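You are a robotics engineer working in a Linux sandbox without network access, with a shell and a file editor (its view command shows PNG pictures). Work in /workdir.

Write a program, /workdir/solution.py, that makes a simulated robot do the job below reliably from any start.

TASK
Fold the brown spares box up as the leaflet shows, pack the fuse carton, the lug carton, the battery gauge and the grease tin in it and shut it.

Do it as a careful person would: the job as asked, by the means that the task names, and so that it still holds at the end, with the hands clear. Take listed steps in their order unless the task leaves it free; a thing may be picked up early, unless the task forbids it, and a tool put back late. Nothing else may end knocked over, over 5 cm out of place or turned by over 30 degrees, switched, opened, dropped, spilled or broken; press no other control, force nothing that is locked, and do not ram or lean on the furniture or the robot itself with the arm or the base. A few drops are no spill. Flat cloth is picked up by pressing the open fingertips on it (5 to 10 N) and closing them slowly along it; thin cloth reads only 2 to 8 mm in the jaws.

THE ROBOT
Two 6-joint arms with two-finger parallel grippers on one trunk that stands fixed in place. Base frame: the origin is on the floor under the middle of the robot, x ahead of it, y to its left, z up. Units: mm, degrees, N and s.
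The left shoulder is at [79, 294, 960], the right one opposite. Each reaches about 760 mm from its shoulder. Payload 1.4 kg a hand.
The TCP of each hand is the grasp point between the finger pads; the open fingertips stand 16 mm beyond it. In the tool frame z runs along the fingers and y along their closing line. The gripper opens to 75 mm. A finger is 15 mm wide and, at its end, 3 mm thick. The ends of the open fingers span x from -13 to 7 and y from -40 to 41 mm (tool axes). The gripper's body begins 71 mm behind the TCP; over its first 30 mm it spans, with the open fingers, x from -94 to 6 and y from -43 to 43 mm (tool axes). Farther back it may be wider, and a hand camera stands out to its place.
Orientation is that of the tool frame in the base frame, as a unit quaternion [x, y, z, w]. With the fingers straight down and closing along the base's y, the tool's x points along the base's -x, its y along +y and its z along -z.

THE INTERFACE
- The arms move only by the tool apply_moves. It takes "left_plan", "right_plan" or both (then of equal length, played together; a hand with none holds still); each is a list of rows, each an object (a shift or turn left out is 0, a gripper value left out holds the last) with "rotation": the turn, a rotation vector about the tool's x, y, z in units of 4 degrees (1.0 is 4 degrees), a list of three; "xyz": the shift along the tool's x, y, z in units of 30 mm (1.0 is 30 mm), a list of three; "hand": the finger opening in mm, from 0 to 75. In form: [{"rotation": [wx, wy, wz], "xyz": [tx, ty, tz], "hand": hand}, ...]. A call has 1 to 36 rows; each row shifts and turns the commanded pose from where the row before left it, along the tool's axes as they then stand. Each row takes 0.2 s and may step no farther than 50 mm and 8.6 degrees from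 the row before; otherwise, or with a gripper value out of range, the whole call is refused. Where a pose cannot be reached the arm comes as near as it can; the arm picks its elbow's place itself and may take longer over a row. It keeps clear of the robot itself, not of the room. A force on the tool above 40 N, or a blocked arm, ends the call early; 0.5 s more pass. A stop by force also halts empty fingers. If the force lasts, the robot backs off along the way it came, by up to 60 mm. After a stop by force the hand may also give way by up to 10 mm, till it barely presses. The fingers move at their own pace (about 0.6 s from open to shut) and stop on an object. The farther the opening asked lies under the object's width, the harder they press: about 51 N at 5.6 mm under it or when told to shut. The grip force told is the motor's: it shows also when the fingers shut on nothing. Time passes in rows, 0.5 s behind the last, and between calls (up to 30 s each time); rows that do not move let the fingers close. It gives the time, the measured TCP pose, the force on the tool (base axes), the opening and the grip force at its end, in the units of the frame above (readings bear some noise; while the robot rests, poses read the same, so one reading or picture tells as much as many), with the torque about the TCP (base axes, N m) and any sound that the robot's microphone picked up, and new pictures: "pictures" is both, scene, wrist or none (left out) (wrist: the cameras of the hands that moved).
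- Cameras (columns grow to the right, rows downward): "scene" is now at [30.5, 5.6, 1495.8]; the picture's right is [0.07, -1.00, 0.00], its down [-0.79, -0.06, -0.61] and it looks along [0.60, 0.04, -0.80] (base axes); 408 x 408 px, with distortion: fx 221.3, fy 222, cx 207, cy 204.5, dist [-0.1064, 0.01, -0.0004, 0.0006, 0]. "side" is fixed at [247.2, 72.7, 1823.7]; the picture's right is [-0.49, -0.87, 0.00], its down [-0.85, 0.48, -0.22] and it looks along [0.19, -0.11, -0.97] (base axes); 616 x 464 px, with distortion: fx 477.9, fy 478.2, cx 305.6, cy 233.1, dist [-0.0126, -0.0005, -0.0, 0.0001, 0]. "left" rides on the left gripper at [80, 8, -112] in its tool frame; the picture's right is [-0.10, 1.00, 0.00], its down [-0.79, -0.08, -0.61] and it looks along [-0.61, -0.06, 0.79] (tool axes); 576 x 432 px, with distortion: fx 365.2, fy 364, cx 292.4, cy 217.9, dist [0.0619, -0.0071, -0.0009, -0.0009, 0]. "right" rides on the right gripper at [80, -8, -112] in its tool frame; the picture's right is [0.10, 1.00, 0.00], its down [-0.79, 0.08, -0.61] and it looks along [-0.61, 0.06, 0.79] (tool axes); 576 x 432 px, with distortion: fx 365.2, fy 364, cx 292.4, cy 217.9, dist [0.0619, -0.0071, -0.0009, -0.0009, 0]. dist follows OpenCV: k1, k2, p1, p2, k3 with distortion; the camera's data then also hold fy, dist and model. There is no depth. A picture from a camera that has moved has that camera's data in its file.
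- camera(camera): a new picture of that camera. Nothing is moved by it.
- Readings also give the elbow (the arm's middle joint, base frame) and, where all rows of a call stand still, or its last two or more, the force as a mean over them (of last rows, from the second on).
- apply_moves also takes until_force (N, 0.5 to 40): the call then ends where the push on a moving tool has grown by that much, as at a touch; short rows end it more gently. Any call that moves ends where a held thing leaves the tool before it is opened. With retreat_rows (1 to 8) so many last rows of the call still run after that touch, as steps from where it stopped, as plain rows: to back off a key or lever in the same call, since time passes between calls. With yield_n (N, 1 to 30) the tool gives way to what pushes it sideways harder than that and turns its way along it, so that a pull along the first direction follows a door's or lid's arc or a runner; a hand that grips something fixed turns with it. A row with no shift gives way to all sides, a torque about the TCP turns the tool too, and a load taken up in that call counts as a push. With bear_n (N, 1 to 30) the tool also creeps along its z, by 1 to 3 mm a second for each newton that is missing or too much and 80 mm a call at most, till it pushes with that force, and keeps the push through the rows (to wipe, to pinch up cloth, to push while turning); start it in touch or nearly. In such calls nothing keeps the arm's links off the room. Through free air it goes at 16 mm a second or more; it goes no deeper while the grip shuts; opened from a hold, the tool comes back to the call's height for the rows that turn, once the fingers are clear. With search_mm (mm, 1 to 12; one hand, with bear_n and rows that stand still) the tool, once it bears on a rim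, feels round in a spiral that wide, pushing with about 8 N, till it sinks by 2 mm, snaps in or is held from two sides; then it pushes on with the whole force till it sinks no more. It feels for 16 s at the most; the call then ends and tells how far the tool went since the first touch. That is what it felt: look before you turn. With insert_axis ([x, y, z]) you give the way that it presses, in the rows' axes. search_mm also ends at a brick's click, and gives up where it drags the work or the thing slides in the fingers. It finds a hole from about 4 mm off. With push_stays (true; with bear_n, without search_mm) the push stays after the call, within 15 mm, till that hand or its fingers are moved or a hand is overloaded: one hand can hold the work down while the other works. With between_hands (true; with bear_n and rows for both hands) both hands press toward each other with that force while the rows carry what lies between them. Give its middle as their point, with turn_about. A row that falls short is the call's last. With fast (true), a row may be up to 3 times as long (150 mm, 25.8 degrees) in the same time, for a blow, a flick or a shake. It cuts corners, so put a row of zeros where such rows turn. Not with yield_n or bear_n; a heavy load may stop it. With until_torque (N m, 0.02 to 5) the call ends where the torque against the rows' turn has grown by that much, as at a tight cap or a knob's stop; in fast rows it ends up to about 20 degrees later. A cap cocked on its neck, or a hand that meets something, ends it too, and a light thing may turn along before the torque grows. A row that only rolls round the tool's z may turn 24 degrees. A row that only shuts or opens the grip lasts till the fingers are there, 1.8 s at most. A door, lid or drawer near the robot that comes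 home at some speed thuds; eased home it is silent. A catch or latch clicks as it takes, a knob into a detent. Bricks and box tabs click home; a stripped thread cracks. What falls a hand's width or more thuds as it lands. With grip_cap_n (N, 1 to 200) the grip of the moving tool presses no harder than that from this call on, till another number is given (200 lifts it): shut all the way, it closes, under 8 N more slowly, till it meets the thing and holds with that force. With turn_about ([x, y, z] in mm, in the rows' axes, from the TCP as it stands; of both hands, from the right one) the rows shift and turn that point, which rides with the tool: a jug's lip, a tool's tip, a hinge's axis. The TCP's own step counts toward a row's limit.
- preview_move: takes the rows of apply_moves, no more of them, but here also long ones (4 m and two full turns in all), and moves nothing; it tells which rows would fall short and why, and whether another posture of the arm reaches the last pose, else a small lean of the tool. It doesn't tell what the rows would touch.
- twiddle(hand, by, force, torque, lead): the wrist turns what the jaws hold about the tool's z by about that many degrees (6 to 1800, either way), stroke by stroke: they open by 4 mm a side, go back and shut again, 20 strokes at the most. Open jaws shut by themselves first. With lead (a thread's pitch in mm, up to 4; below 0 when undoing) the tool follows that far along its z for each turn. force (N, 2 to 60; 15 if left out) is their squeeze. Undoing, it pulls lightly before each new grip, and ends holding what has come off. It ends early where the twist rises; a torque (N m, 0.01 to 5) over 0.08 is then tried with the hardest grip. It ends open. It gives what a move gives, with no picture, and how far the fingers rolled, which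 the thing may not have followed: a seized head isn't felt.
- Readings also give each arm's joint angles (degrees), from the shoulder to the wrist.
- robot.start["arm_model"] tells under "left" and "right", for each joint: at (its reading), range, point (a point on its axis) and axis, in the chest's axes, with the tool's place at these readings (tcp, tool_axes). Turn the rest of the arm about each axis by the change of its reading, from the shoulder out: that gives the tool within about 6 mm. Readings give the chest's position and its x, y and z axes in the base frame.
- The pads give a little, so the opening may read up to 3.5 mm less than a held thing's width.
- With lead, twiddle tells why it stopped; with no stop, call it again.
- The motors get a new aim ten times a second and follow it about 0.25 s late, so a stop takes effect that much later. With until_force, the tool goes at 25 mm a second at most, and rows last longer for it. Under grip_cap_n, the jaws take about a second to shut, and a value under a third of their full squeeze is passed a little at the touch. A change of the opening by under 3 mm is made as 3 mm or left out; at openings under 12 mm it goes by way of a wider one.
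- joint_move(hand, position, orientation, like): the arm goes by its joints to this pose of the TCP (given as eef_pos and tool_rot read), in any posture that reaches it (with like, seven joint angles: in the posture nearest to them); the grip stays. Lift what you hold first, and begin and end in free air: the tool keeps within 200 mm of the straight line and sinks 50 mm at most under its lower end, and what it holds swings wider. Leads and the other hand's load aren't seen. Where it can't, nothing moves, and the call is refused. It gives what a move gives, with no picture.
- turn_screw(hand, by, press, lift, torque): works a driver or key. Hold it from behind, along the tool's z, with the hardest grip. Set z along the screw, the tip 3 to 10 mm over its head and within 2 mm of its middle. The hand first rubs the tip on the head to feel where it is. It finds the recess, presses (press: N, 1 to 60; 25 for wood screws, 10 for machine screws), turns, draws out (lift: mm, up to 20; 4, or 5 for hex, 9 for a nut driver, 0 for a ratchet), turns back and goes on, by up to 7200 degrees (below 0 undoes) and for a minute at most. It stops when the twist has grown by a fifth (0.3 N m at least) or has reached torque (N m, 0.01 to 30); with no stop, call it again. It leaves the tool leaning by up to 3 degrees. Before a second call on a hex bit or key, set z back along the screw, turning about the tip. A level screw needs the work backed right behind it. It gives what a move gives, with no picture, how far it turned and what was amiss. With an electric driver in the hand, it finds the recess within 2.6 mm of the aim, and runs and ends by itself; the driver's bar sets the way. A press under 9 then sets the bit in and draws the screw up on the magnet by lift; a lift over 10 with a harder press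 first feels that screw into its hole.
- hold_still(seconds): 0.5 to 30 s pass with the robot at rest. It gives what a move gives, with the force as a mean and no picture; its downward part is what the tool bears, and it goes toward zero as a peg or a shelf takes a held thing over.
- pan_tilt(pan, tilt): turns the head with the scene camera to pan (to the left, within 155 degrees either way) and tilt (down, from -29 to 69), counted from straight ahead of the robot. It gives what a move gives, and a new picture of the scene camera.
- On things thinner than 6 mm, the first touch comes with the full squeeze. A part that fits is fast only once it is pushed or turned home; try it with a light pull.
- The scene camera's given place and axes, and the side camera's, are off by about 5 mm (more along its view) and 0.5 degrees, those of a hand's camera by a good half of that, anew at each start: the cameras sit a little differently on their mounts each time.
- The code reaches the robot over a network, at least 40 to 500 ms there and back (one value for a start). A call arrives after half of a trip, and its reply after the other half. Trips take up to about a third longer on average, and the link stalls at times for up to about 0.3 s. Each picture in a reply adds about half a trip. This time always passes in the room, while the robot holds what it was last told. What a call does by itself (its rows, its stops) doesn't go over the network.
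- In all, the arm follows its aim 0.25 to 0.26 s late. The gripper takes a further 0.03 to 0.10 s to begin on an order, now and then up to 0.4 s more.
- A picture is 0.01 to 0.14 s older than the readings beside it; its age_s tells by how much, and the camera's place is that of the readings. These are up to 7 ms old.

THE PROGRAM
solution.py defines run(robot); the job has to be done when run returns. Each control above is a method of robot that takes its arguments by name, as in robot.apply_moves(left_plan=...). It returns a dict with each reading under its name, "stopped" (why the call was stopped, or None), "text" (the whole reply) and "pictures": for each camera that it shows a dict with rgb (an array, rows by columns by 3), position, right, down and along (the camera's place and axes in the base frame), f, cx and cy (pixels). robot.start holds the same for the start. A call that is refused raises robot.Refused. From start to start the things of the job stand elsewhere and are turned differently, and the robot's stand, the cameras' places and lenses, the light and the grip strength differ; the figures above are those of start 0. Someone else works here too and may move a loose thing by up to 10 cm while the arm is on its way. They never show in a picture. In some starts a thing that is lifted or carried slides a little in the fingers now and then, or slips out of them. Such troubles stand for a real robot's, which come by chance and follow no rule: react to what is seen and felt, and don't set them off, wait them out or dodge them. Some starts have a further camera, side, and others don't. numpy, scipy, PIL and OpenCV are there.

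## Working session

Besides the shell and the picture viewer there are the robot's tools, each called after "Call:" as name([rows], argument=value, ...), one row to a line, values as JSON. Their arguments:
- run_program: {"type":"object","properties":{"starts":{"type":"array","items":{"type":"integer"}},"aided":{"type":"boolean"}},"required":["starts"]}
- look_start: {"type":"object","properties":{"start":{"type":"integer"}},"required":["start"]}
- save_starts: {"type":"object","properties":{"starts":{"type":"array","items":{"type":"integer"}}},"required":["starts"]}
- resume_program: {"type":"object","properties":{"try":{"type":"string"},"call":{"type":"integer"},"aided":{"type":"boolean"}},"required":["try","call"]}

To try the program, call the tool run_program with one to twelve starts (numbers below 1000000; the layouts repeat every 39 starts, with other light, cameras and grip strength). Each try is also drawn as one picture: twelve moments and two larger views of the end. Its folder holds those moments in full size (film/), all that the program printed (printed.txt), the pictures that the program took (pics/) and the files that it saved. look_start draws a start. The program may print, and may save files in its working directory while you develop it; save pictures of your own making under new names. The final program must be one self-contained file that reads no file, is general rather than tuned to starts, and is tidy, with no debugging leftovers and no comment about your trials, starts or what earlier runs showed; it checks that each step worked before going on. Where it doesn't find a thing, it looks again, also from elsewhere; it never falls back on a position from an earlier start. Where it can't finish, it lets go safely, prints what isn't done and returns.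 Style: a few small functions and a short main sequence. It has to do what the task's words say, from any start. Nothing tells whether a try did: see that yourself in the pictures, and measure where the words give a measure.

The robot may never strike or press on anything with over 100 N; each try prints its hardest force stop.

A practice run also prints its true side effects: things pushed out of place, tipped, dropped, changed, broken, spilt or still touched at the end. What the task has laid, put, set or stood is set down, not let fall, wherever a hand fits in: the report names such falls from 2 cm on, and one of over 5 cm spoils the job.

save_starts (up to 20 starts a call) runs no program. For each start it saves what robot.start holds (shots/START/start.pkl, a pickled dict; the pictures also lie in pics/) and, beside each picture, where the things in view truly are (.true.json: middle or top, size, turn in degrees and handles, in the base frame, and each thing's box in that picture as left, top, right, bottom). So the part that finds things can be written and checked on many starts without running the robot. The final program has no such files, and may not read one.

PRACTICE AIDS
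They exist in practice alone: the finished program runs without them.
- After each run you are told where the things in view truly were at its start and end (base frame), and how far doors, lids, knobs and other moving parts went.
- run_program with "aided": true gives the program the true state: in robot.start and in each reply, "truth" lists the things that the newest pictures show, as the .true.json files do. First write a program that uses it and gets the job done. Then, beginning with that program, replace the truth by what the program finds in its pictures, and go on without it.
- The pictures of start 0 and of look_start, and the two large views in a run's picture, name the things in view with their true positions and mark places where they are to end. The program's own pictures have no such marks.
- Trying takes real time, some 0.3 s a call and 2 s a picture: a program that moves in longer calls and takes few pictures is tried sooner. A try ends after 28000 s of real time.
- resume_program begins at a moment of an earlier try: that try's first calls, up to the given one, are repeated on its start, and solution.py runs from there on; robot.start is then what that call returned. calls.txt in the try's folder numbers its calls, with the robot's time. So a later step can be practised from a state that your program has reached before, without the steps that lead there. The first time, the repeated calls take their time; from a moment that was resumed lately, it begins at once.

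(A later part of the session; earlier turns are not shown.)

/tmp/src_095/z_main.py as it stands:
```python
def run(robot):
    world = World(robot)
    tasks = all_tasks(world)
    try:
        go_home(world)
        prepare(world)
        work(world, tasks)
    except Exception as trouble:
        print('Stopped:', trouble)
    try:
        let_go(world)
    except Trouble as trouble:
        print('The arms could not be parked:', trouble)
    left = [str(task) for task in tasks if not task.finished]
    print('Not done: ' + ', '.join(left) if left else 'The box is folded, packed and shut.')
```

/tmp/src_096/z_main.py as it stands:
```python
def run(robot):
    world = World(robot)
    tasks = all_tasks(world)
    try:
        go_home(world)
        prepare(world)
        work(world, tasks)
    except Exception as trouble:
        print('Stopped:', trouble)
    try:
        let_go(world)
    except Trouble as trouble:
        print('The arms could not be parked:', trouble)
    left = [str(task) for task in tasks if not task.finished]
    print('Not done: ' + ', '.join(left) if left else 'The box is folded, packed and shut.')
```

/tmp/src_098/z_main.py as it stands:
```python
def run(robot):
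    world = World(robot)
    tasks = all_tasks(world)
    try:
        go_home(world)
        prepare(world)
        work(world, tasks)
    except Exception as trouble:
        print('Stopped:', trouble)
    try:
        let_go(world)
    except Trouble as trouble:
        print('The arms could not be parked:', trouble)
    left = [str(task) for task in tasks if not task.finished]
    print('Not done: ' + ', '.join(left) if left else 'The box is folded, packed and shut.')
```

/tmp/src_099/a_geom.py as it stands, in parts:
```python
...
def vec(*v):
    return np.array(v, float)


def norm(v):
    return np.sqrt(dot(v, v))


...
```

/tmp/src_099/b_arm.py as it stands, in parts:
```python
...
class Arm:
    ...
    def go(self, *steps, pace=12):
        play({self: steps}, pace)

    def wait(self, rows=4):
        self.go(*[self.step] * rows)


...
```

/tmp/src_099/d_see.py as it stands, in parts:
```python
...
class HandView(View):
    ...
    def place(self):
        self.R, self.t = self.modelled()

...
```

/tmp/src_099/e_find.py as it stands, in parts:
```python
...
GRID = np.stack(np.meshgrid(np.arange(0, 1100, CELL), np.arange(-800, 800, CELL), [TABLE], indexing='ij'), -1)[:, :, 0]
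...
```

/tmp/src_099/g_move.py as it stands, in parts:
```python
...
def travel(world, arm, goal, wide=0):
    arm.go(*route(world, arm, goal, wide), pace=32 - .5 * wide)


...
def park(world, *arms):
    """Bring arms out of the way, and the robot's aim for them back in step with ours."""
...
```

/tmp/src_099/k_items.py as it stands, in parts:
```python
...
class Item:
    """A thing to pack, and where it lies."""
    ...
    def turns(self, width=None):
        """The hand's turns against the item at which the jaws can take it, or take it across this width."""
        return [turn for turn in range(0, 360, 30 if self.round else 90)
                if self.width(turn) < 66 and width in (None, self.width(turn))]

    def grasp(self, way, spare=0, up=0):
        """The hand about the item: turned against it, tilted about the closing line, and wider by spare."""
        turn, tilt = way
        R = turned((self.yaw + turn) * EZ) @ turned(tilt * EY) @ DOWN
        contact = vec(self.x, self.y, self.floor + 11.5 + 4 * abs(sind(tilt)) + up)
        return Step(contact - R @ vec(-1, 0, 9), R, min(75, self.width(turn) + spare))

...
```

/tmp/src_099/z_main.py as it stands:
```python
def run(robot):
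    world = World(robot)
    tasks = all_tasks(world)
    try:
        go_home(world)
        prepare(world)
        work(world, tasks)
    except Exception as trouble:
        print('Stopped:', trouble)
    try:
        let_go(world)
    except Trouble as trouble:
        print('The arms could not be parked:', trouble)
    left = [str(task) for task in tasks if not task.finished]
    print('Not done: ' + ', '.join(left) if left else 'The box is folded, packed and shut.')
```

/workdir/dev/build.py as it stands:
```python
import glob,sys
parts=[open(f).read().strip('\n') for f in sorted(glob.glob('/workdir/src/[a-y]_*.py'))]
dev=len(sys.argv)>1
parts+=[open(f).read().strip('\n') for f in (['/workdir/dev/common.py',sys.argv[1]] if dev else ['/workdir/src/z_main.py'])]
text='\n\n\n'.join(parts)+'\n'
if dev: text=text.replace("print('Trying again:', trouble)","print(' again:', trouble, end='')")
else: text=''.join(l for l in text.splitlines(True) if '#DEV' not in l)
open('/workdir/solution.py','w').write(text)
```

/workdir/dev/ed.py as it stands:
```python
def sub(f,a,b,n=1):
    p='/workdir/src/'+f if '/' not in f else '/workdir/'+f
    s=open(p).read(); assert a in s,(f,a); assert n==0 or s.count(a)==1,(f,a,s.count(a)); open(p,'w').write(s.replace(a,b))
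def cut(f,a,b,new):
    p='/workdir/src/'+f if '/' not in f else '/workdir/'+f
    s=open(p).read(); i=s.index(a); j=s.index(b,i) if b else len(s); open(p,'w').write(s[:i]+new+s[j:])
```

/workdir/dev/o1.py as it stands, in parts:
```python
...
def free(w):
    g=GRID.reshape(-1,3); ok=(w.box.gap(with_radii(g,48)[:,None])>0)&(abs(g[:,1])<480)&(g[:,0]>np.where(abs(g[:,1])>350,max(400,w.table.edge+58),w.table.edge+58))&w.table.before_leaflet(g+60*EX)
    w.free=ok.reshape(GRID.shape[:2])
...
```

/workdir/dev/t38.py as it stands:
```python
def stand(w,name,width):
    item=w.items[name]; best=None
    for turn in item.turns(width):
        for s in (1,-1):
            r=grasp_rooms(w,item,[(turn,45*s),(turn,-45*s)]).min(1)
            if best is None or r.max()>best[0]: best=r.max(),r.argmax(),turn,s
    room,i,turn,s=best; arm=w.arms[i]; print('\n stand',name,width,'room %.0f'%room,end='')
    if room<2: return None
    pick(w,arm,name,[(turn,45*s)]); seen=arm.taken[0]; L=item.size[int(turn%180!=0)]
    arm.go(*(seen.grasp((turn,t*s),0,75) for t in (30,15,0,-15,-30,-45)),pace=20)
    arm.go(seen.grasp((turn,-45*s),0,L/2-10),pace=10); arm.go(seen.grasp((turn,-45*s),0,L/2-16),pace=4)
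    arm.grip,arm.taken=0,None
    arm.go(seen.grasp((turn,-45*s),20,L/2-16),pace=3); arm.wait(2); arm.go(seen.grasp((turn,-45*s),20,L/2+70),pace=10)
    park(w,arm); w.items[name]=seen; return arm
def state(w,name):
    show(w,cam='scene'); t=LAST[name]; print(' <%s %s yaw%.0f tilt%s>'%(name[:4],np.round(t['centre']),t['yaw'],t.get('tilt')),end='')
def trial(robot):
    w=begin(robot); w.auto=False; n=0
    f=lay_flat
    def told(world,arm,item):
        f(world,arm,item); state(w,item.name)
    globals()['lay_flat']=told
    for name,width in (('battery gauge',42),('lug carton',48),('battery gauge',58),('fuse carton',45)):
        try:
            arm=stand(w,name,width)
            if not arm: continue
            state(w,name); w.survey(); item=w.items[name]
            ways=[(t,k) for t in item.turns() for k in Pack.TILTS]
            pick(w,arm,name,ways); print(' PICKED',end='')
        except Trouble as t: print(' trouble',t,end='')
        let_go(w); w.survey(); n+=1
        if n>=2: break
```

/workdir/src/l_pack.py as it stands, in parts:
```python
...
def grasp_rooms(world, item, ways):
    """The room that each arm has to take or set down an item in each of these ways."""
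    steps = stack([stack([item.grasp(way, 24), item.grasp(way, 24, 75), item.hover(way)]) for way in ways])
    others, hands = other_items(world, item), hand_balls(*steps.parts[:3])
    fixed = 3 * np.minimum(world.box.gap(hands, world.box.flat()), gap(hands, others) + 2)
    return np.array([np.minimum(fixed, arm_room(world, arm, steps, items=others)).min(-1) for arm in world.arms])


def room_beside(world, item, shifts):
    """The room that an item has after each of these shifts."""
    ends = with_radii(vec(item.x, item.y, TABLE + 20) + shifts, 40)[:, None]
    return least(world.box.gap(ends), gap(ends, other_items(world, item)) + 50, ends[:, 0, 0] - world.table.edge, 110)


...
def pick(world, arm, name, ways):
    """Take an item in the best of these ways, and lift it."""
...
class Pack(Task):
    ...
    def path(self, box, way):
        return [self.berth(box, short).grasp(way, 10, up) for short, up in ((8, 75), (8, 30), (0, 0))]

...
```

Call:
run_program(starts=[115,113,79], aided=true)

```text
start 115: the program ran to its end; ended at 163 s after 62 calls; force stops 0; side effects: none; picture: runs/100_start115/film.png
truly, at the start (base frame, mm): brown spares box middle [378.0, 85.0, 741.0], turned 149.0 degrees; fuse carton middle [368.0, 317.0, 749.0], turned 36.0 degrees; brown spares box inside top [377.0, 84.0, 743.0], turned 149.0 degrees; lug carton middle [392.0, 461.0, 750.0], turned -105.0 degrees; battery gauge middle [290.0, -327.0, 750.0], turned -136.0 degrees; grease tin middle [484.0, -286.0, 749.0], turned -137.0 degrees; brown spares box right side middle [274.0, 147.0, 741.0], turned to 0.0 degrees (shut 90.0, open 0.0); brown spares box right front ear middle [327.0, 235.0, 741.0], turned to -0.0 degrees (shut 90.0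, open 0.0); brown spares box right back ear middle [223.0, 61.0, 741.0], turned to 0.0 degrees (shut 90.0, open 0.0); brown spares box lid middle [277.0, -83.0, 741.0], turned to -0.0 degrees (shut 90.0, open 0.0); brown spares box front wall middle [429.0, 172.0, 741.0], turned to -0.0 degrees (shut 90.0, open 0.0); brown spares box lid flap middle [230.0, -161.0, 741.0], turned to 0.0 degrees (shut 90.0, open 0.0); brown spares box back wall middle [326.0, -1.0, 741.0], turned to -0.0 degrees (shut 90.0, open 0.0); brown spares box right lid wing middle [180.0, -29.0, 741.0], turned to 0.0 degrees (shut 90.0, open 0.0); brown spares box wall top middle [443.0, 195.0, 741.0], turned to -0.0 degrees (shut 90.0, open 0.0); brown spares box left lid wing middle [370.0, -143.0, 741.0], turned to 0.0 degrees (shut 90.0, open 0.0)
truly, at the end (base frame, mm): brown spares box middle [378.0, 85.0, 741.0], turned 149.0 degrees; fuse carton middle [368.0, 317.0, 749.0], turned 36.0 degrees; brown spares box inside top [377.0, 84.0, 743.0], turned 149.0 degrees; lug carton middle [392.0, 461.0, 750.0], turned -105.0 degrees; battery gauge middle [290.0, -327.0, 750.0], turned -136.0 degrees; grease tin middle [484.0, -286.0, 749.0], turned -137.0 degrees; brown spares box right front ear middle [327.0, 235.0, 741.0], turned to -0.0 degrees (shut 90.0, open 0.0); brown spares box inner wall middle [457.0, 218.0, 741.0], turned to -0.0 degrees (shut 90.0, open 0.0); brown spares box wall top middle [443.0, 195.0, 741.0], turned to -0.0 degrees (shut 90.0, open 0.0); brown spares box front wall middle [429.0, 172.0, 741.0], turned to -0.0 degrees (shut 90.0, open 0.0); brown spares box left lid wing middle [370.0, -143.0, 741.0], turned to 0.0 degrees (shut 90.0, open 0.0);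 brown spares box lid flap middle [230.0, -161.0, 741.0], turned to 0.0 degrees (shut 90.0, open 0.0); brown spares box right side middle [274.0, 147.0, 741.0], turned to 0.0 degrees (shut 90.0, open 0.0); brown spares box lid middle [277.0, -83.0, 741.0], turned to -0.0 degrees (shut 90.0, open 0.0); brown spares box left back ear middle [429.0, -63.0, 741.0], turned to 0.0 degrees (shut 90.0, open 0.0); brown spares box left front ear middle [534.0, 111.0, 741.0], turned to -0.0 degrees (shut 90.0, open 0.0)
truly, parts that move: brown spares box right side turns from 90 (shut) to 0 (open) degrees: 0 at the start, 0 to 0 on the way, 0 at the end; brown spares box right front ear turns from 90 (shut) to 0 (open) degrees: -0 at the start, -0 to -0 on the way, -0 at the end; brown spares box right back ear turns from 90 (shut) to 0 (open) degrees: 0 at the start, 0 to 0 on the way, 0 at the end; brown spares box lid turns from 90 (shut) to 0 (open) degrees: -0 at the start, -0 to -0 on the way, -0 at the end; brown spares box front wall turns from 90 (shut) to 0 (open) degrees: -0 at the start, -0 to -0 on the way, -0 at the end; brown spares box lid flap turns from 90 (shut) to 0 (open) degrees: 0 at the start, 0 to 0 on the way, 0 at the end; brown spares box back wall turns from 90 (shut) to 0 (open) degrees: -0 at the start, -0 to -0 on the way, -0 at the end; brown spares box right lid wing turns from 90 (shut) to 0 (open) degrees: 0 at the start, 0 to 0 on the way, 0 at the end

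start 113: the program ran to its end; ended at 266 s after 102 calls; force stops 0; side effects: none; picture: runs/100_start113/film.png
truly, at the start (base frame, mm): brown spares box middle [506.0, 91.0, 741.0], turned -174.0 degrees; fuse carton middle [510.0, 393.0, 749.0], turned 126.0 degrees; brown spares box inside top [507.0, 89.0, 743.0], turned -174.0 degrees; lug carton middle [418.0, 312.0, 750.0], turned -87.0 degrees; battery gauge middle [521.0, -421.0, 750.0], turned 92.0 degrees; grease tin middle [720.0, -405.0, 749.0], turned -179.0 degrees; brown spares box right front ear middle [377.0, 181.0, 741.0], turned to -0.0 degrees (shut 90.0, open 0.0); brown spares box right side middle [386.0, 79.0, 741.0], turned to 0.0 degrees (shut 90.0, open 0.0); brown spares box right back ear middle [396.0, -21.0, 741.0], turned to 0.0 degrees (shut 90.0, open 0.0); brown spares box front wall middle [497.0, 191.0, 741.0], turned to -0.0 degrees (shut 90.0, open 0.0); brown spares box wall top middle [494.0, 218.0, 741.0], turned to -0.0 degrees (shut 90.0, open 0.0); brown spares box inner wall middle [491.0, 245.0, 741.0], turned to 0.0 degrees (shut 90.0, open 0.0); brown spares box back wall middle [516.0, -10.0, 741.0], turned to -0.0 degrees (shut 90.0, open 0.0); brown spares box right lid wing middle [416.0, -118.0, 741.0], turned to 0.0 degrees (shut 90.0, open 0.0); brown spares box lid middle [526.0, -105.0, 741.0], turned to 0.0 degrees (shut 90.0, open 0.0); brown spares box left front ear middle [616.0, 204.0, 741.0], turned to -0.0 degrees (shut 90.0, open 0.0)
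truly, at the end (base frame, mm): brown spares box middle [506.0, 91.0, 741.0], turned -174.0 degrees; fuse carton middle [513.0, 393.0, 749.0], turned 124.0 degrees; brown spares box inside top [507.0, 89.0, 743.0], turned -174.0 degrees; lug carton middle [408.0, 371.0, 750.0], turned -87.0 degrees; battery gauge middle [521.0, -421.0, 750.0], turned 92.0 degrees; grease tin middle [720.0, -405.0, 749.0], turned -179.0 degrees; brown spares box right front ear middle [377.0, 181.0, 741.0], turned to -0.0 degrees (shut 90.0, open 0.0); brown spares box inner wall middle [491.0, 245.0, 741.0], turned to 0.0 degrees (shut 90.0, open 0.0); brown spares box wall top middle [494.0, 218.0, 741.0], turned to -0.0 degrees (shut 90.0, open 0.0); brown spares box front wall middle [497.0, 191.0, 741.0], turned to -0.0 degrees (shut 90.0, open 0.0); brown spares box lid flap middle [535.0, -195.0, 741.0], turned to 0.0 degrees (shut 90.0, open 0.0); brown spares box right lid wing middle [416.0, -118.0, 741.0], turned to 0.0 degrees (shut 90.0, open 0.0); brown spares box right side middle [386.0, 79.0, 741.0], turned to 0.0 degrees (shut 90.0, open 0.0); brown spares box left front ear middle [616.0, 204.0, 741.0], turned to -0.0 degrees (shut 90.0, open 0.0)
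truly, parts that move: brown spares box right front ear turns from 90 (shut) to 0 (open) degrees: -0 at the start, -0 to -0 on the way, -0 at the end; brown spares box right side turns from 90 (shut) to 0 (open) degrees: 0 at the start, 0 to 0 on the way, 0 at the end; brown spares box right back ear turns from 90 (shut) to 0 (open) degrees: 0 at the start, 0 to 0 on the way, 0 at the end; brown spares box front wall turns from 90 (shut) to 0 (open) degrees: -0 at the start, -0 to -0 on the way, -0 at the end; brown spares box wall top turns from 90 (shut) to 0 (open) degrees: -0 at the start, -0 to -0 on the way, -0 at the end; brown spares box inner wall turns from 90 (shut) to 0 (open) degrees: 0 at the start, 0 to 0 on the way, 0 at the end; brown spares box back wall turns from 90 (shut) to 0 (open) degrees: -0 at the start, -0 to -0 on the way, -0 at the end; brown spares box right lid wing turns from 90 (shut) to 0 (open) degrees: 0 at the start, 0 to 0 on the way, 0 at the end

start 79: the program ran to its end; ended at 160 s after 62 calls; force stops 0; side effects: none; picture: runs/100_start79/film.png
truly, at the start (base frame, mm): brown spares box middle [319.0, 90.0, 741.0], turned 176.0 degrees; fuse carton middle [310.0, 348.0, 749.0], turned -131.0 degrees; brown spares box inside top [319.0, 89.0, 743.0], turned 176.0 degrees; lug carton middle [358.0, 444.0, 750.0], turned -39.0 degrees; battery gauge middle [385.0, -407.0, 750.0], turned -174.0 degrees; grease tin middle [508.0, -290.0, 749.0], turned -113.0 degrees; brown spares box front wall middle [326.0, 191.0, 741.0], turned to -0.0 degrees (shut 90.0, open 0.0); brown spares box lid middle [305.0, -105.0, 741.0], turned to 0.0 degrees (shut 90.0, open 0.0); brown spares box wall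 top middle [328.0, 218.0, 741.0], turned to -0.0 degrees (shut 90.0, open 0.0); brown spares box inner wall middle [330.0, 245.0, 741.0], turned to 0.0 degrees (shut 90.0, open 0.0); brown spares box back wall middle [311.0, -10.0, 741.0], turned to -0.0 degrees (shut 90.0, open 0.0); brown spares box left lid wing middle [414.0, -116.0, 741.0], turned to 0.0 degrees (shut 90.0, open 0.0); brown spares box lid flap middle [298.0, -196.0, 741.0], turned to 0.0 degrees (shut 90.0, open 0.0); brown spares box left front ear middle [446.0, 184.0, 741.0], turned to -0.0 degrees (shut 90.0, open 0.0); brown spares box right lid wing middle [194.0, -101.0, 741.0], turned to 0.0 degrees (shut 90.0, open 0.0); brown spares box right front ear middle [206.0, 201.0, 741.0], turned to -0.0 degrees (shut 90.0, open 0.0)
truly, at the end (base frame, mm): brown spares box middle [319.0, 90.0, 741.0], turned 176.0 degrees; fuse carton middle [310.0, 348.0, 749.0], turned -131.0 degrees; brown spares box inside top [319.0, 89.0, 743.0], turned 176.0 degrees; lug carton middle [358.0, 444.0, 750.0], turned -39.0 degrees; battery gauge middle [385.0, -407.0, 750.0], turned -174.0 degrees; grease tin middle [508.0, -290.0, 749.0], turned -113.0 degrees; brown spares box inner wall middle [330.0, 245.0, 741.0], turned to 0.0 degrees (shut 90.0, open 0.0); brown spares box wall top middle [328.0, 218.0, 741.0], turned to -0.0 degrees (shut 90.0, open 0.0); brown spares box front wall middle [326.0, 191.0, 741.0], turned to -0.0 degrees (shut 90.0, open 0.0); brown spares box lid flap middle [298.0, -196.0, 741.0], turned to 0.0 degrees (shut 90.0, open 0.0); brown spares box left front ear middle [446.0, 184.0, 741.0], turned to -0.0 degrees (shut 90.0, open 0.0); brown spares box right front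 ear middle [206.0, 201.0, 741.0], turned to -0.0 degrees (shut 90.0, open 0.0); brown spares box left lid wing middle [414.0, -116.0, 741.0], turned to 0.0 degrees (shut 90.0, open 0.0); brown spares box lid middle [305.0, -105.0, 741.0], turned to 0.0 degrees (shut 90.0, open 0.0); brown spares box left side middle [439.0, 82.0, 741.0], turned to 0.0 degrees (shut 90.0, open 0.0); brown spares box right side middle [198.0, 99.0, 741.0], turned to 0.0 degrees (shut 90.0, open 0.0)
truly, parts that move: brown spares box front wall turns from 90 (shut) to 0 (open) degrees: -0 at the start, -0 to -0 on the way, -0 at the end; brown spares box lid turns from 90 (shut) to 0 (open) degrees: 0 at the start, 0 to 0 on the way, 0 at the end; brown spares box wall top turns from 90 (shut) to 0 (open) degrees: -0 at the start, -0 to -0 on the way, -0 at the end; brown spares box inner wall turns from 90 (shut) to 0 (open) degrees: 0 at the start, 0 to 0 on the way, 0 at the end; brown spares box back wall turns from 90 (shut) to 0 (open) degrees: -0 at the start, -0 to -0 on the way, -0 at the end; brown spares box left lid wing turns from 90 (shut) to 0 (open) degrees: 0 at the start, 0 to 0 on the way, 0 at the end; brown spares box lid flap turns from 90 (shut) to 0 (open) degrees: 0 at the start, 0 to 0 on the way, 0 at the end; brown spares box left front ear turns from 90 (shut) to 0 (open) degrees: -0 at the start, -0 to -0 on the way, -0 at the end
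```

```bash
cd /workdir && for s in 115 113 79; do echo == $s; dev/q 100 $s 600; done
```

```text
== 115
 cal l 0.55 cal r 0.60 frame [-9.9 -4.3 0.3] edge 222.0
 stand battery gauge 42 room -32
 stand lug carton 48 room -68
 stand battery gauge 58 room -32
 stand fuse carton 45 room -78
== 113
 cal l 0.69 cal r 0.46 frame [ 2.8 3 -0.2] edge 382.0
 stand battery gauge 42 room -53
 stand lug carton 48 room 6 look_at [-1 1 0.] 740.0 1.00 [506,91,-174] <lug [414 327 772.] yaw93 tilt90> [] {lug off 16} look_at [-13 -11 -41.] 740.0 0.77 1 2 0 [] <lug [412 370 750.] yaw-87 tilt0> look_at [0 7 0.] 740.0 1.00 PICKED v0 []
 stand battery gauge 58 room -127
 stand fuse carton 45 room -65
== 79
 cal l 0.44 cal r 0.47 frame [-13.3 1.8 0.1] edge 186.0
 stand battery gauge 42 room -81
 stand lug carton 48 room -20
 stand battery gauge 58 room -5
 stand fuse carton 45 room -40
```

```bash
cd /workdir && python3 - <<'EOF'
import sys; sys.path.insert(0,'/workdir/dev')
from ed import *
cut('dev/t38.py','def stand','def state','''def stand(w,name,width):
    item=w.items[name]; best=None
    spots=[item]+[Item(name,x,y,yaw) for x,y in GRID[::12,::12][w.free[::12,::12]][:,:2] for yaw in range(0,180,30) if norm((x,y)-item.place[:2])<170 and room_beside(w,item,vec(x-item.x,y-item.y,0)[None])[0]>45][:150]
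    for turn in item.turns(width):
        for a in (45,30,15,-15,-30,-45):
            b=a-80*np.sign(a); r0=grasp_rooms(w,item,[(turn,a)])[:,0]
            if r0.max()<4: continue
            for there in spots:
                r=np.minimum(r0,grasp_rooms(w,there,[(turn,b)])[:,0])
                if best is None or r.max()>best[0]: best=r.max(),r.argmax(),turn,a,b,there
                if best[0]>10: break
    if not best: return None
    room,i,turn,a,b,there=best; arm=w.arms[i]; print('\\n stand',name,width,'room %.0f'%room,a,end='')
    if room<2: return None
    pick(w,arm,name,[(turn,a)]); L=item.size[int(turn%180!=0)]
    travel(w,arm,there.grasp((turn,b),0,75),25)
    arm.go(there.grasp((turn,b),0,L/2-8),pace=10); arm.go(there.grasp((turn,b),0,L/2-15),pace=4)
    arm.grip,arm.taken=0,None
    arm.go(there.grasp((turn,b),20,L/2-15),pace=3); arm.wait(2); arm.go(there.grasp((turn,b),20,L/2+70),pace=10)
    park(w,arm); w.items[name]=there; return arm
''')
sub('dev/t38.py',"(('battery gauge',42),('lug carton',48),('battery gauge',58),('fuse carton',45))","(('battery gauge',42),('battery gauge',58),('fuse carton',45),('lug carton',48))")
sub('dev/t38.py',"if n>=2","if n>=3")
EOF
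python3 dev/build.py dev/t38.py
```

```text
(no output)
```

Call:
run_program(starts=[115,113,79], aided=true)

```text
start 115: the program ran to its end; ended at 166 s after 63 calls; force stops 0; side effects: none; picture: runs/101_start115/film.png
truly, at the start (base frame, mm): brown spares box middle [378.0, 85.0, 741.0], turned 149.0 degrees; fuse carton middle [368.0, 317.0, 749.0], turned 36.0 degrees; brown spares box inside top [377.0, 84.0, 743.0], turned 149.0 degrees; lug carton middle [392.0, 461.0, 750.0], turned -105.0 degrees; battery gauge middle [290.0, -327.0, 750.0], turned -136.0 degrees; grease tin middle [484.0, -286.0, 749.0], turned -137.0 degrees; brown spares box right side middle [274.0, 147.0, 741.0], turned to 0.0 degrees (shut 90.0, open 0.0); brown spares box right front ear middle [327.0, 235.0, 741.0], turned to -0.0 degrees (shut 90.0, open 0.0); brown spares box right back ear middle [223.0, 61.0, 741.0], turned to 0.0 degrees (shut 90.0, open 0.0); brown spares box lid middle [277.0, -83.0, 741.0], turned to -0.0 degrees (shut 90.0, open 0.0); brown spares box front wall middle [429.0, 172.0, 741.0], turned to -0.0 degrees (shut 90.0, open 0.0); brown spares box lid flap middle [230.0, -161.0, 741.0], turned to 0.0 degrees (shut 90.0, open 0.0); brown spares box back wall middle [326.0, -1.0, 741.0], turned to -0.0 degrees (shut 90.0, open 0.0); brown spares box right lid wing middle [180.0, -29.0, 741.0], turned to 0.0 degrees (shut 90.0, open 0.0); brown spares box wall top middle [443.0, 195.0, 741.0], turned to -0.0 degrees (shut 90.0, open 0.0); brown spares box left lid wing middle [370.0, -143.0, 741.0], turned to 0.0 degrees (shut 90.0, open 0.0)
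truly, at the end (base frame, mm): brown spares box middle [378.0, 85.0, 741.0], turned 149.0 degrees; fuse carton middle [368.0, 317.0, 749.0], turned 36.0 degrees; brown spares box inside top [377.0, 84.0, 743.0], turned 149.0 degrees; lug carton middle [392.0, 461.0, 750.0], turned -105.0 degrees; battery gauge middle [290.0, -327.0, 750.0], turned -136.0 degrees; grease tin middle [484.0, -286.0, 749.0], turned -137.0 degrees; brown spares box right front ear middle [327.0, 235.0, 741.0], turned to -0.0 degrees (shut 90.0, open 0.0); brown spares box inner wall middle [457.0, 218.0, 741.0], turned to -0.0 degrees (shut 90.0, open 0.0); brown spares box wall top middle [443.0, 195.0, 741.0], turned to -0.0 degrees (shut 90.0, open 0.0); brown spares box front wall middle [429.0, 172.0, 741.0], turned to -0.0 degrees (shut 90.0, open 0.0); brown spares box left lid wing middle [370.0, -143.0, 741.0], turned to 0.0 degrees (shut 90.0, open 0.0); brown spares box lid flap middle [230.0, -161.0, 741.0], turned to 0.0 degrees (shut 90.0, open 0.0); brown spares box right side middle [274.0, 147.0, 741.0], turned to 0.0 degrees (shut 90.0, open 0.0); brown spares box lid middle [277.0, -83.0, 741.0], turned to -0.0 degrees (shut 90.0, open 0.0); brown spares box left back ear middle [429.0, -63.0, 741.0], turned to 0.0 degrees (shut 90.0, open 0.0); brown spares box left front ear middle [534.0, 111.0, 741.0], turned to -0.0 degrees (shut 90.0, open 0.0)
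truly, parts that move: brown spares box right side turns from 90 (shut) to 0 (open) degrees: 0 at the start, 0 to 0 on the way, 0 at the end; brown spares box right front ear turns from 90 (shut) to 0 (open) degrees: -0 at the start, -0 to -0 on the way, -0 at the end; brown spares box right back ear turns from 90 (shut) to 0 (open) degrees: 0 at the start, 0 to 0 on the way, 0 at the end; brown spares box lid turns from 90 (shut) to 0 (open) degrees: -0 at the start, -0 to -0 on the way, -0 at the end; brown spares box front wall turns from 90 (shut) to 0 (open) degrees: -0 at the start, -0 to -0 on the way, -0 at the end; brown spares box lid flap turns from 90 (shut) to 0 (open) degrees: 0 at the start, 0 to 0 on the way, 0 at the end; brown spares box back wall turns from 90 (shut) to 0 (open) degrees: -0 at the start, -0 to -0 on the way, -0 at the end; brown spares box right lid wing turns from 90 (shut) to 0 (open) degrees: 0 at the start, 0 to 0 on the way, 0 at the end

start 113: the program ran to its end; ended at 162 s after 60 calls; force stops 0; side effects: none; picture: runs/101_start113/film.png
truly, at the start (base frame, mm): brown spares box middle [506.0, 91.0, 741.0], turned -174.0 degrees; fuse carton middle [510.0, 393.0, 749.0], turned 126.0 degrees; brown spares box inside top [507.0, 89.0, 743.0], turned -174.0 degrees; lug carton middle [418.0, 312.0, 750.0], turned -87.0 degrees; battery gauge middle [521.0, -421.0, 750.0], turned 92.0 degrees; grease tin middle [720.0, -405.0, 749.0], turned -179.0 degrees; brown spares box right front ear middle [377.0, 181.0, 741.0], turned to -0.0 degrees (shut 90.0, open 0.0); brown spares box right side middle [386.0, 79.0, 741.0], turned to 0.0 degrees (shut 90.0, open 0.0); brown spares box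 right back ear middle [396.0, -21.0, 741.0], turned to 0.0 degrees (shut 90.0, open 0.0); brown spares box front wall middle [497.0, 191.0, 741.0], turned to -0.0 degrees (shut 90.0, open 0.0); brown spares box wall top middle [494.0, 218.0, 741.0], turned to -0.0 degrees (shut 90.0, open 0.0); brown spares box inner wall middle [491.0, 245.0, 741.0], turned to 0.0 degrees (shut 90.0, open 0.0); brown spares box back wall middle [516.0, -10.0, 741.0], turned to -0.0 degrees (shut 90.0, open 0.0); brown spares box right lid wing middle [416.0, -118.0, 741.0], turned to 0.0 degrees (shut 90.0, open 0.0); brown spares box lid middle [526.0, -105.0, 741.0], turned to 0.0 degrees (shut 90.0, open 0.0); brown spares box left front ear middle [616.0, 204.0, 741.0], turned to -0.0 degrees (shut 90.0, open 0.0)
truly, at the end (base frame, mm): brown spares box middle [506.0, 91.0, 741.0], turned -174.0 degrees; fuse carton middle [510.0, 393.0, 749.0], turned 126.0 degrees; brown spares box inside top [507.0, 89.0, 743.0], turned -174.0 degrees; lug carton middle [418.0, 312.0, 750.0], turned -87.0 degrees; battery gauge middle [521.0, -421.0, 750.0], turned 92.0 degrees; grease tin middle [720.0, -405.0, 749.0], turned -179.0 degrees; brown spares box right front ear middle [377.0, 181.0, 741.0], turned to -0.0 degrees (shut 90.0, open 0.0); brown spares box inner wall middle [491.0, 245.0, 741.0], turned to 0.0 degrees (shut 90.0, open 0.0); brown spares box wall top middle [494.0, 218.0, 741.0], turned to -0.0 degrees (shut 90.0, open 0.0); brown spares box front wall middle [497.0, 191.0, 741.0], turned to -0.0 degrees (shut 90.0, open 0.0); brown spares box lid flap middle [535.0, -195.0, 741.0], turned to 0.0 degrees (shut 90.0, open 0.0); brown spares box right lid wing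 middle [416.0, -118.0, 741.0], turned to 0.0 degrees (shut 90.0, open 0.0); brown spares box right side middle [386.0, 79.0, 741.0], turned to 0.0 degrees (shut 90.0, open 0.0); brown spares box left front ear middle [616.0, 204.0, 741.0], turned to -0.0 degrees (shut 90.0, open 0.0)
truly, parts that move: brown spares box right front ear turns from 90 (shut) to 0 (open) degrees: -0 at the start, -0 to -0 on the way, -0 at the end; brown spares box right side turns from 90 (shut) to 0 (open) degrees: 0 at the start, 0 to 0 on the way, 0 at the end; brown spares box right back ear turns from 90 (shut) to 0 (open) degrees: 0 at the start, 0 to 0 on the way, 0 at the end; brown spares box front wall turns from 90 (shut) to 0 (open) degrees: -0 at the start, -0 to -0 on the way, -0 at the end; brown spares box wall top turns from 90 (shut) to 0 (open) degrees: -0 at the start, -0 to -0 on the way, -0 at the end; brown spares box inner wall turns from 90 (shut) to 0 (open) degrees: 0 at the start, 0 to 0 on the way, 0 at the end; brown spares box back wall turns from 90 (shut) to 0 (open) degrees: -0 at the start, -0 to -0 on the way, -0 at the end; brown spares box right lid wing turns from 90 (shut) to 0 (open) degrees: 0 at the start, 0 to 0 on the way, 0 at the end

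start 79: the program ran to its end; ended at 160 s after 62 calls; force stops 0; side effects: none; picture: runs/101_start79/film.png
truly, at the start (base frame, mm): brown spares box middle [319.0, 90.0, 741.0], turned 176.0 degrees; fuse carton middle [310.0, 348.0, 749.0], turned -131.0 degrees; brown spares box inside top [319.0, 89.0, 743.0], turned 176.0 degrees; lug carton middle [358.0, 444.0, 750.0], turned -39.0 degrees; battery gauge middle [385.0, -407.0, 750.0], turned -174.0 degrees; grease tin middle [508.0, -290.0, 749.0], turned -113.0 degrees; brown spares box front wall middle [326.0, 191.0, 741.0], turned to -0.0 degrees (shut 90.0, open 0.0); brown spares box lid middle [305.0, -105.0, 741.0], turned to 0.0 degrees (shut 90.0, open 0.0); brown spares box wall top middle [328.0, 218.0, 741.0], turned to -0.0 degrees (shut 90.0, open 0.0); brown spares box inner wall middle [330.0, 245.0, 741.0], turned to 0.0 degrees (shut 90.0, open 0.0); brown spares box back wall middle [311.0, -10.0, 741.0], turned to -0.0 degrees (shut 90.0, open 0.0); brown spares box left lid wing middle [414.0, -116.0, 741.0], turned to 0.0 degrees (shut 90.0, open 0.0); brown spares box lid flap middle [298.0, -196.0, 741.0], turned to 0.0 degrees (shut 90.0, open 0.0); brown spares box left front ear middle [446.0, 184.0, 741.0], turned to -0.0 degrees (shut 90.0, open 0.0); brown spares box right lid wing middle [194.0, -101.0, 741.0], turned to 0.0 degrees (shut 90.0, open 0.0); brown spares box right front ear middle [206.0, 201.0, 741.0], turned to -0.0 degrees (shut 90.0, open 0.0)
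truly, at the end (base frame, mm): brown spares box middle [319.0, 90.0, 741.0], turned 176.0 degrees; fuse carton middle [310.0, 348.0, 749.0], turned -131.0 degrees; brown spares box inside top [319.0, 89.0, 743.0], turned 176.0 degrees; lug carton middle [358.0, 444.0, 750.0], turned -39.0 degrees; battery gauge middle [385.0, -407.0, 750.0], turned -174.0 degrees; grease tin middle [508.0, -290.0, 749.0], turned -113.0 degrees; brown spares box inner wall middle [330.0, 245.0, 741.0], turned to 0.0 degrees (shut 90.0, open 0.0); brown spares box wall top middle [328.0, 218.0, 741.0], turned to -0.0 degrees (shut 90.0, open 0.0); brown spares box front wall middle [326.0, 191.0, 741.0], turned to -0.0 degrees (shut 90.0, open 0.0); brown spares box lid flap middle [298.0, -196.0, 741.0], turned to 0.0 degrees (shut 90.0, open 0.0); brown spares box left front ear middle [446.0, 184.0, 741.0], turned to -0.0 degrees (shut 90.0, open 0.0); brown spares box right front ear middle [206.0, 201.0, 741.0], turned to -0.0 degrees (shut 90.0, open 0.0); brown spares box left lid wing middle [414.0, -116.0, 741.0], turned to 0.0 degrees (shut 90.0, open 0.0); brown spares box lid middle [305.0, -105.0, 741.0], turned to 0.0 degrees (shut 90.0, open 0.0); brown spares box left side middle [439.0, 82.0, 741.0], turned to 0.0 degrees (shut 90.0, open 0.0); brown spares box right side middle [198.0, 99.0, 741.0], turned to 0.0 degrees (shut 90.0, open 0.0)
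truly, parts that move: brown spares box front wall turns from 90 (shut) to 0 (open) degrees: -0 at the start, -0 to -0 on the way, -0 at the end; brown spares box lid turns from 90 (shut) to 0 (open) degrees: 0 at the start, 0 to 0 on the way, 0 at the end; brown spares box wall top turns from 90 (shut) to 0 (open) degrees: -0 at the start, -0 to -0 on the way, -0 at the end; brown spares box inner wall turns from 90 (shut) to 0 (open) degrees: 0 at the start, 0 to 0 on the way, 0 at the end; brown spares box back wall turns from 90 (shut) to 0 (open) degrees: -0 at the start, -0 to -0 on the way, -0 at the end; brown spares box left lid wing turns from 90 (shut) to 0 (open) degrees: 0 at the start, 0 to 0 on the way, 0 at the end; brown spares box lid flap turns from 90 (shut) to 0 (open) degrees: 0 at the start, 0 to 0 on the way, 0 at the end; brown spares box left front ear turns from 90 (shut) to 0 (open) degrees: -0 at the start, -0 to -0 on the way, -0 at the end
```

```bash
cd /workdir && for s in 115 113 79; do echo == $s; dev/q 101 $s 600; done
```

```text
== 115
 arm=stand(w,name,width)
 spots=[item]+[Item(name,x,y,yaw) for x,y in GRID[::12,::12][w.free[::12,::12]][:,:2] for yaw in range(0,180,30) if norm((x,y)-item.place[:2])<170 and room_beside(w,item,vec(x-item.x,y-item.y,0)[None])[0]>45][:150]
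TypeError: 'NoneType' object is not subscriptable
== 113
 arm=stand(w,name,width)
 spots=[item]+[Item(name,x,y,yaw) for x,y in GRID[::12,::12][w.free[::12,::12]][:,:2] for yaw in range(0,180,30) if norm((x,y)-item.place[:2])<170 and room_beside(w,item,vec(x-item.x,y-item.y,0)[None])[0]>45][:150]
TypeError: 'NoneType' object is not subscriptable
== 79
 arm=stand(w,name,width)
 spots=[item]+[Item(name,x,y,yaw) for x,y in GRID[::12,::12][w.free[::12,::12]][:,:2] for yaw in range(0,180,30) if norm((x,y)-item.place[:2])<170 and room_beside(w,item,vec(x-item.x,y-item.y,0)[None])[0]>45][:150]
TypeError: 'NoneType' object is not subscriptable
```

```bash
cd /workdir && sed -i 's/w=begin(robot); w.auto=False; n=0/w=begin(robot); w.auto=False; n=0; w.survey()/' dev/t38.py && python3 dev/build.py dev/t38.py
```

```text
(no output)
```

Call:
run_program(starts=[115,79], aided=true)

```text
start 115: the program ran to its end; ended at 346 s after 144 calls; force stops 0; side effects: none; picture: runs/102_start115/film.png
truly, at the start (base frame, mm): brown spares box middle [378.0, 85.0, 741.0], turned 149.0 degrees; fuse carton middle [368.0, 317.0, 749.0], turned 36.0 degrees; brown spares box inside top [377.0, 84.0, 743.0], turned 149.0 degrees; lug carton middle [392.0, 461.0, 750.0], turned -105.0 degrees; battery gauge middle [290.0, -327.0, 750.0], turned -136.0 degrees; grease tin middle [484.0, -286.0, 749.0], turned -137.0 degrees; brown spares box right side middle [274.0, 147.0, 741.0], turned to 0.0 degrees (shut 90.0, open 0.0); brown spares box right front ear middle [327.0, 235.0, 741.0], turned to -0.0 degrees (shut 90.0, open 0.0); brown spares box right back ear middle [223.0, 61.0, 741.0], turned to 0.0 degrees (shut 90.0, open 0.0); brown spares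 box lid middle [277.0, -83.0, 741.0], turned to -0.0 degrees (shut 90.0, open 0.0); brown spares box front wall middle [429.0, 172.0, 741.0], turned to -0.0 degrees (shut 90.0, open 0.0); brown spares box lid flap middle [230.0, -161.0, 741.0], turned to 0.0 degrees (shut 90.0, open 0.0); brown spares box back wall middle [326.0, -1.0, 741.0], turned to -0.0 degrees (shut 90.0, open 0.0); brown spares box right lid wing middle [180.0, -29.0, 741.0], turned to 0.0 degrees (shut 90.0, open 0.0); brown spares box wall top middle [443.0, 195.0, 741.0], turned to -0.0 degrees (shut 90.0, open 0.0); brown spares box left lid wing middle [370.0, -143.0, 741.0], turned to 0.0 degrees (shut 90.0, open 0.0)
truly, at the end (base frame, mm): brown spares box middle [378.0, 85.0, 741.0], turned 149.0 degrees; fuse carton middle [296.0, 403.0, 749.0], turned -88.0 degrees; brown spares box inside top [377.0, 84.0, 743.0], turned 149.0 degrees; lug carton middle [392.0, 461.0, 750.0], turned -105.0 degrees; battery gauge middle [368.0, -416.0, 750.0], turned -119.0 degrees; grease tin middle [484.0, -286.0, 749.0], turned -137.0 degrees; brown spares box right front ear middle [327.0, 235.0, 741.0], turned to -0.0 degrees (shut 90.0, open 0.0); brown spares box inner wall middle [457.0, 218.0, 741.0], turned to -0.0 degrees (shut 90.0, open 0.0); brown spares box wall top middle [443.0, 195.0, 741.0], turned to -0.0 degrees (shut 90.0, open 0.0); brown spares box front wall middle [429.0, 172.0, 741.0], turned to -0.0 degrees (shut 90.0, open 0.0); brown spares box left lid wing middle [370.0, -143.0, 741.0], turned to 0.0 degrees (shut 90.0, open 0.0); brown spares box lid flap middle [230.0, -161.0, 741.0], turned to 0.0 degrees (shut 90.0, open 0.0); brown spares box right side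 middle [274.0, 147.0, 741.0], turned to 0.0 degrees (shut 90.0, open 0.0); brown spares box lid middle [277.0, -83.0, 741.0], turned to -0.0 degrees (shut 90.0, open 0.0); brown spares box left back ear middle [429.0, -63.0, 741.0], turned to 0.0 degrees (shut 90.0, open 0.0); brown spares box left front ear middle [534.0, 111.0, 741.0], turned to -0.0 degrees (shut 90.0, open 0.0)
truly, parts that move: brown spares box right side turns from 90 (shut) to 0 (open) degrees: 0 at the start, 0 to 0 on the way, 0 at the end; brown spares box right front ear turns from 90 (shut) to 0 (open) degrees: -0 at the start, -0 to -0 on the way, -0 at the end; brown spares box right back ear turns from 90 (shut) to 0 (open) degrees: 0 at the start, 0 to 0 on the way, 0 at the end; brown spares box lid turns from 90 (shut) to 0 (open) degrees: -0 at the start, -0 to -0 on the way, -0 at the end; brown spares box front wall turns from 90 (shut) to 0 (open) degrees: -0 at the start, -0 to -0 on the way, -0 at the end; brown spares box lid flap turns from 90 (shut) to 0 (open) degrees: 0 at the start, 0 to 0 on the way, 0 at the end; brown spares box back wall turns from 90 (shut) to 0 (open) degrees: -0 at the start, -0 to -0 on the way, -0 at the end; brown spares box right lid wing turns from 90 (shut) to 0 (open) degrees: 0 at the start, 0 to 0 on the way, 0 at the end

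start 79: the program ran to its end; ended at 387 s after 166 calls; force stops 0; side effects: none; picture: runs/102_start79/film.png
truly, at the start (base frame, mm): brown spares box middle [319.0, 90.0, 741.0], turned 176.0 degrees; fuse carton middle [310.0, 348.0, 749.0], turned -131.0 degrees; brown spares box inside top [319.0, 89.0, 743.0], turned 176.0 degrees; lug carton middle [358.0, 444.0, 750.0], turned -39.0 degrees; battery gauge middle [385.0, -407.0, 750.0], turned -174.0 degrees; grease tin middle [508.0, -290.0, 749.0], turned -113.0 degrees; brown spares box front wall middle [326.0, 191.0, 741.0], turned to -0.0 degrees (shut 90.0, open 0.0); brown spares box lid middle [305.0, -105.0, 741.0], turned to 0.0 degrees (shut 90.0, open 0.0); brown spares box wall top middle [328.0, 218.0, 741.0], turned to -0.0 degrees (shut 90.0, open 0.0); brown spares box inner wall middle [330.0, 245.0, 741.0], turned to 0.0 degrees (shut 90.0, open 0.0); brown spares box back wall middle [311.0, -10.0, 741.0], turned to -0.0 degrees (shut 90.0, open 0.0); brown spares box left lid wing middle [414.0, -116.0, 741.0], turned to 0.0 degrees (shut 90.0, open 0.0); brown spares box lid flap middle [298.0, -196.0, 741.0], turned to 0.0 degrees (shut 90.0, open 0.0); brown spares box left front ear middle [446.0, 184.0, 741.0], turned to -0.0 degrees (shut 90.0, open 0.0); brown spares box right lid wing middle [194.0, -101.0, 741.0], turned to 0.0 degrees (shut 90.0, open 0.0); brown spares box right front ear middle [206.0, 201.0, 741.0], turned to -0.0 degrees (shut 90.0, open 0.0)
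truly, at the end (base frame, mm): brown spares box middle [319.0, 90.0, 741.0], turned 176.0 degrees; fuse carton middle [290.0, 440.0, 749.0], turned -94.0 degrees; brown spares box inside top [319.0, 89.0, 743.0], turned 176.0 degrees; lug carton middle [429.0, 369.0, 750.0], turned 30.0 degrees; battery gauge middle [384.0, -418.0, 761.0], turned -173.0 degrees; grease tin middle [508.0, -290.0, 749.0], turned -113.0 degrees; brown spares box inner wall middle [330.0, 245.0, 741.0], turned to 0.0 degrees (shut 90.0, open 0.0); brown spares box wall top middle [328.0, 218.0, 741.0], turned to -0.0 degrees (shut 90.0, open 0.0); brown spares box front wall middle [326.0, 191.0, 741.0], turned to -0.0 degrees (shut 90.0, open 0.0); brown spares box lid flap middle [298.0, -196.0, 741.0], turned to 0.0 degrees (shut 90.0, open 0.0); brown spares box left front ear middle [446.0, 184.0, 741.0], turned to -0.0 degrees (shut 90.0, open 0.0); brown spares box right front ear middle [206.0, 201.0, 741.0], turned to -0.0 degrees (shut 90.0, open 0.0); brown spares box left lid wing middle [414.0, -116.0, 741.0], turned to 0.0 degrees (shut 90.0, open 0.0); brown spares box lid middle [305.0, -105.0, 741.0], turned to 0.0 degrees (shut 90.0, open 0.0); brown spares box left side middle [439.0, 82.0, 741.0], turned to 0.0 degrees (shut 90.0, open 0.0); brown spares box right side middle [198.0, 99.0, 741.0], turned to 0.0 degrees (shut 90.0, open 0.0)
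truly, parts that move: brown spares box front wall turns from 90 (shut) to 0 (open) degrees: -0 at the start, -0 to -0 on the way, -0 at the end; brown spares box lid turns from 90 (shut) to 0 (open) degrees: 0 at the start, 0 to 0 on the way, 0 at the end; brown spares box wall top turns from 90 (shut) to 0 (open) degrees: -0 at the start, -0 to -0 on the way, -0 at the end; brown spares box inner wall turns from 90 (shut) to 0 (open) degrees: 0 at the start, 0 to 0 on the way, 0 at the end; brown spares box back wall turns from 90 (shut) to 0 (open) degrees: -0 at the start, -0 to -0 on the way, -0 at the end; brown spares box left lid wing turns from 90 (shut) to 0 (open) degrees: 0 at the start, 0 to 0 on the way, 0 at the end; brown spares box lid flap turns from 90 (shut) to 0 (open) degrees: 0 at the start, 0 to 0 on the way, 0 at the end; brown spares box left front ear turns from 90 (shut) to 0 (open) degrees: -0 at the start, -0 to -0 on the way, -0 at the end
```

```bash
cd /workdir && for s in 115 79; do echo == $s; dev/q 102 $s 600; done
```

```text
== 115
 cal l 0.53 cal r 0.59 frame [-9.9 -4.4 0.3] edge 222.0 [378,85,149]
 stand battery gauge 42 room 18 45 look_at [ 2 -1 -2.] 740.0 0.80 [] <batt [ 348 -450 769.] yaw60 tilt90> [] {bat off 15} look_at [-11 12 29.] 740.0 0.53 1 2 0 trouble the battery gauge is not where it was [] {bat off 15}
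 stand battery gauge 58 room 17 30 look_at [-11 9 29.] 740.0 0.62 1 2 0 [] <batt [ 368 -416 750.] yaw-119 tilt0> trouble the battery gauge could not be picked up []
 stand fuse carton 45 room 14 -45 look_at [-2 1 -0.] 740.0 0.85 [] <fuse [298 356 775.] yaw91 tilt90> [] look_at [ 1 1 -88.] 740.0 0.88 1 2 0 [] <fuse [297 402 749.] yaw-88 tilt180> look_at [-1 9 0.] 740.0 1.00 PICKED v-0 []
== 79
 cal l 0.48 cal r 0.49 frame [-13.3 1.8 0.1] edge 186.0 [319,90,176]
 stand battery gauge 42 room -9 -30
 stand battery gauge 58 room 28 30 look_at [-1 -3 -0.] 740.0 0.90 [] <batt [ 383 -409 761.] yaw-172 tilt90> [] look_at [ 5 -1 -6.] 740.0 0.65 trouble the battery gauge is not in the fingers []
 stand fuse carton 45 room 16 30 look_at [-4 1 2.] 740.0 0.85 [] <fuse [298 395 775.] yaw89 tilt90> [] look_at [ -6 -3 -89.] 740.0 0.78 1 2 0 [] <fuse [293 439 758.] yaw-99 tilt27> trouble the fuse carton could not be picked up []
 stand lug carton 48 room 17 30 look_at [-2 2 0.] 740.0 1.00 [] <lug [393 347 772.] yaw30 tilt90> [] {lug off 17} look_at [-15 -9 -96.] 740.0 0.89 1 2 0 [] <lug [431 369 750.] yaw30 tilt0> look_at [6 4 0.] 740.0 1.00 PICKED v3 []
```

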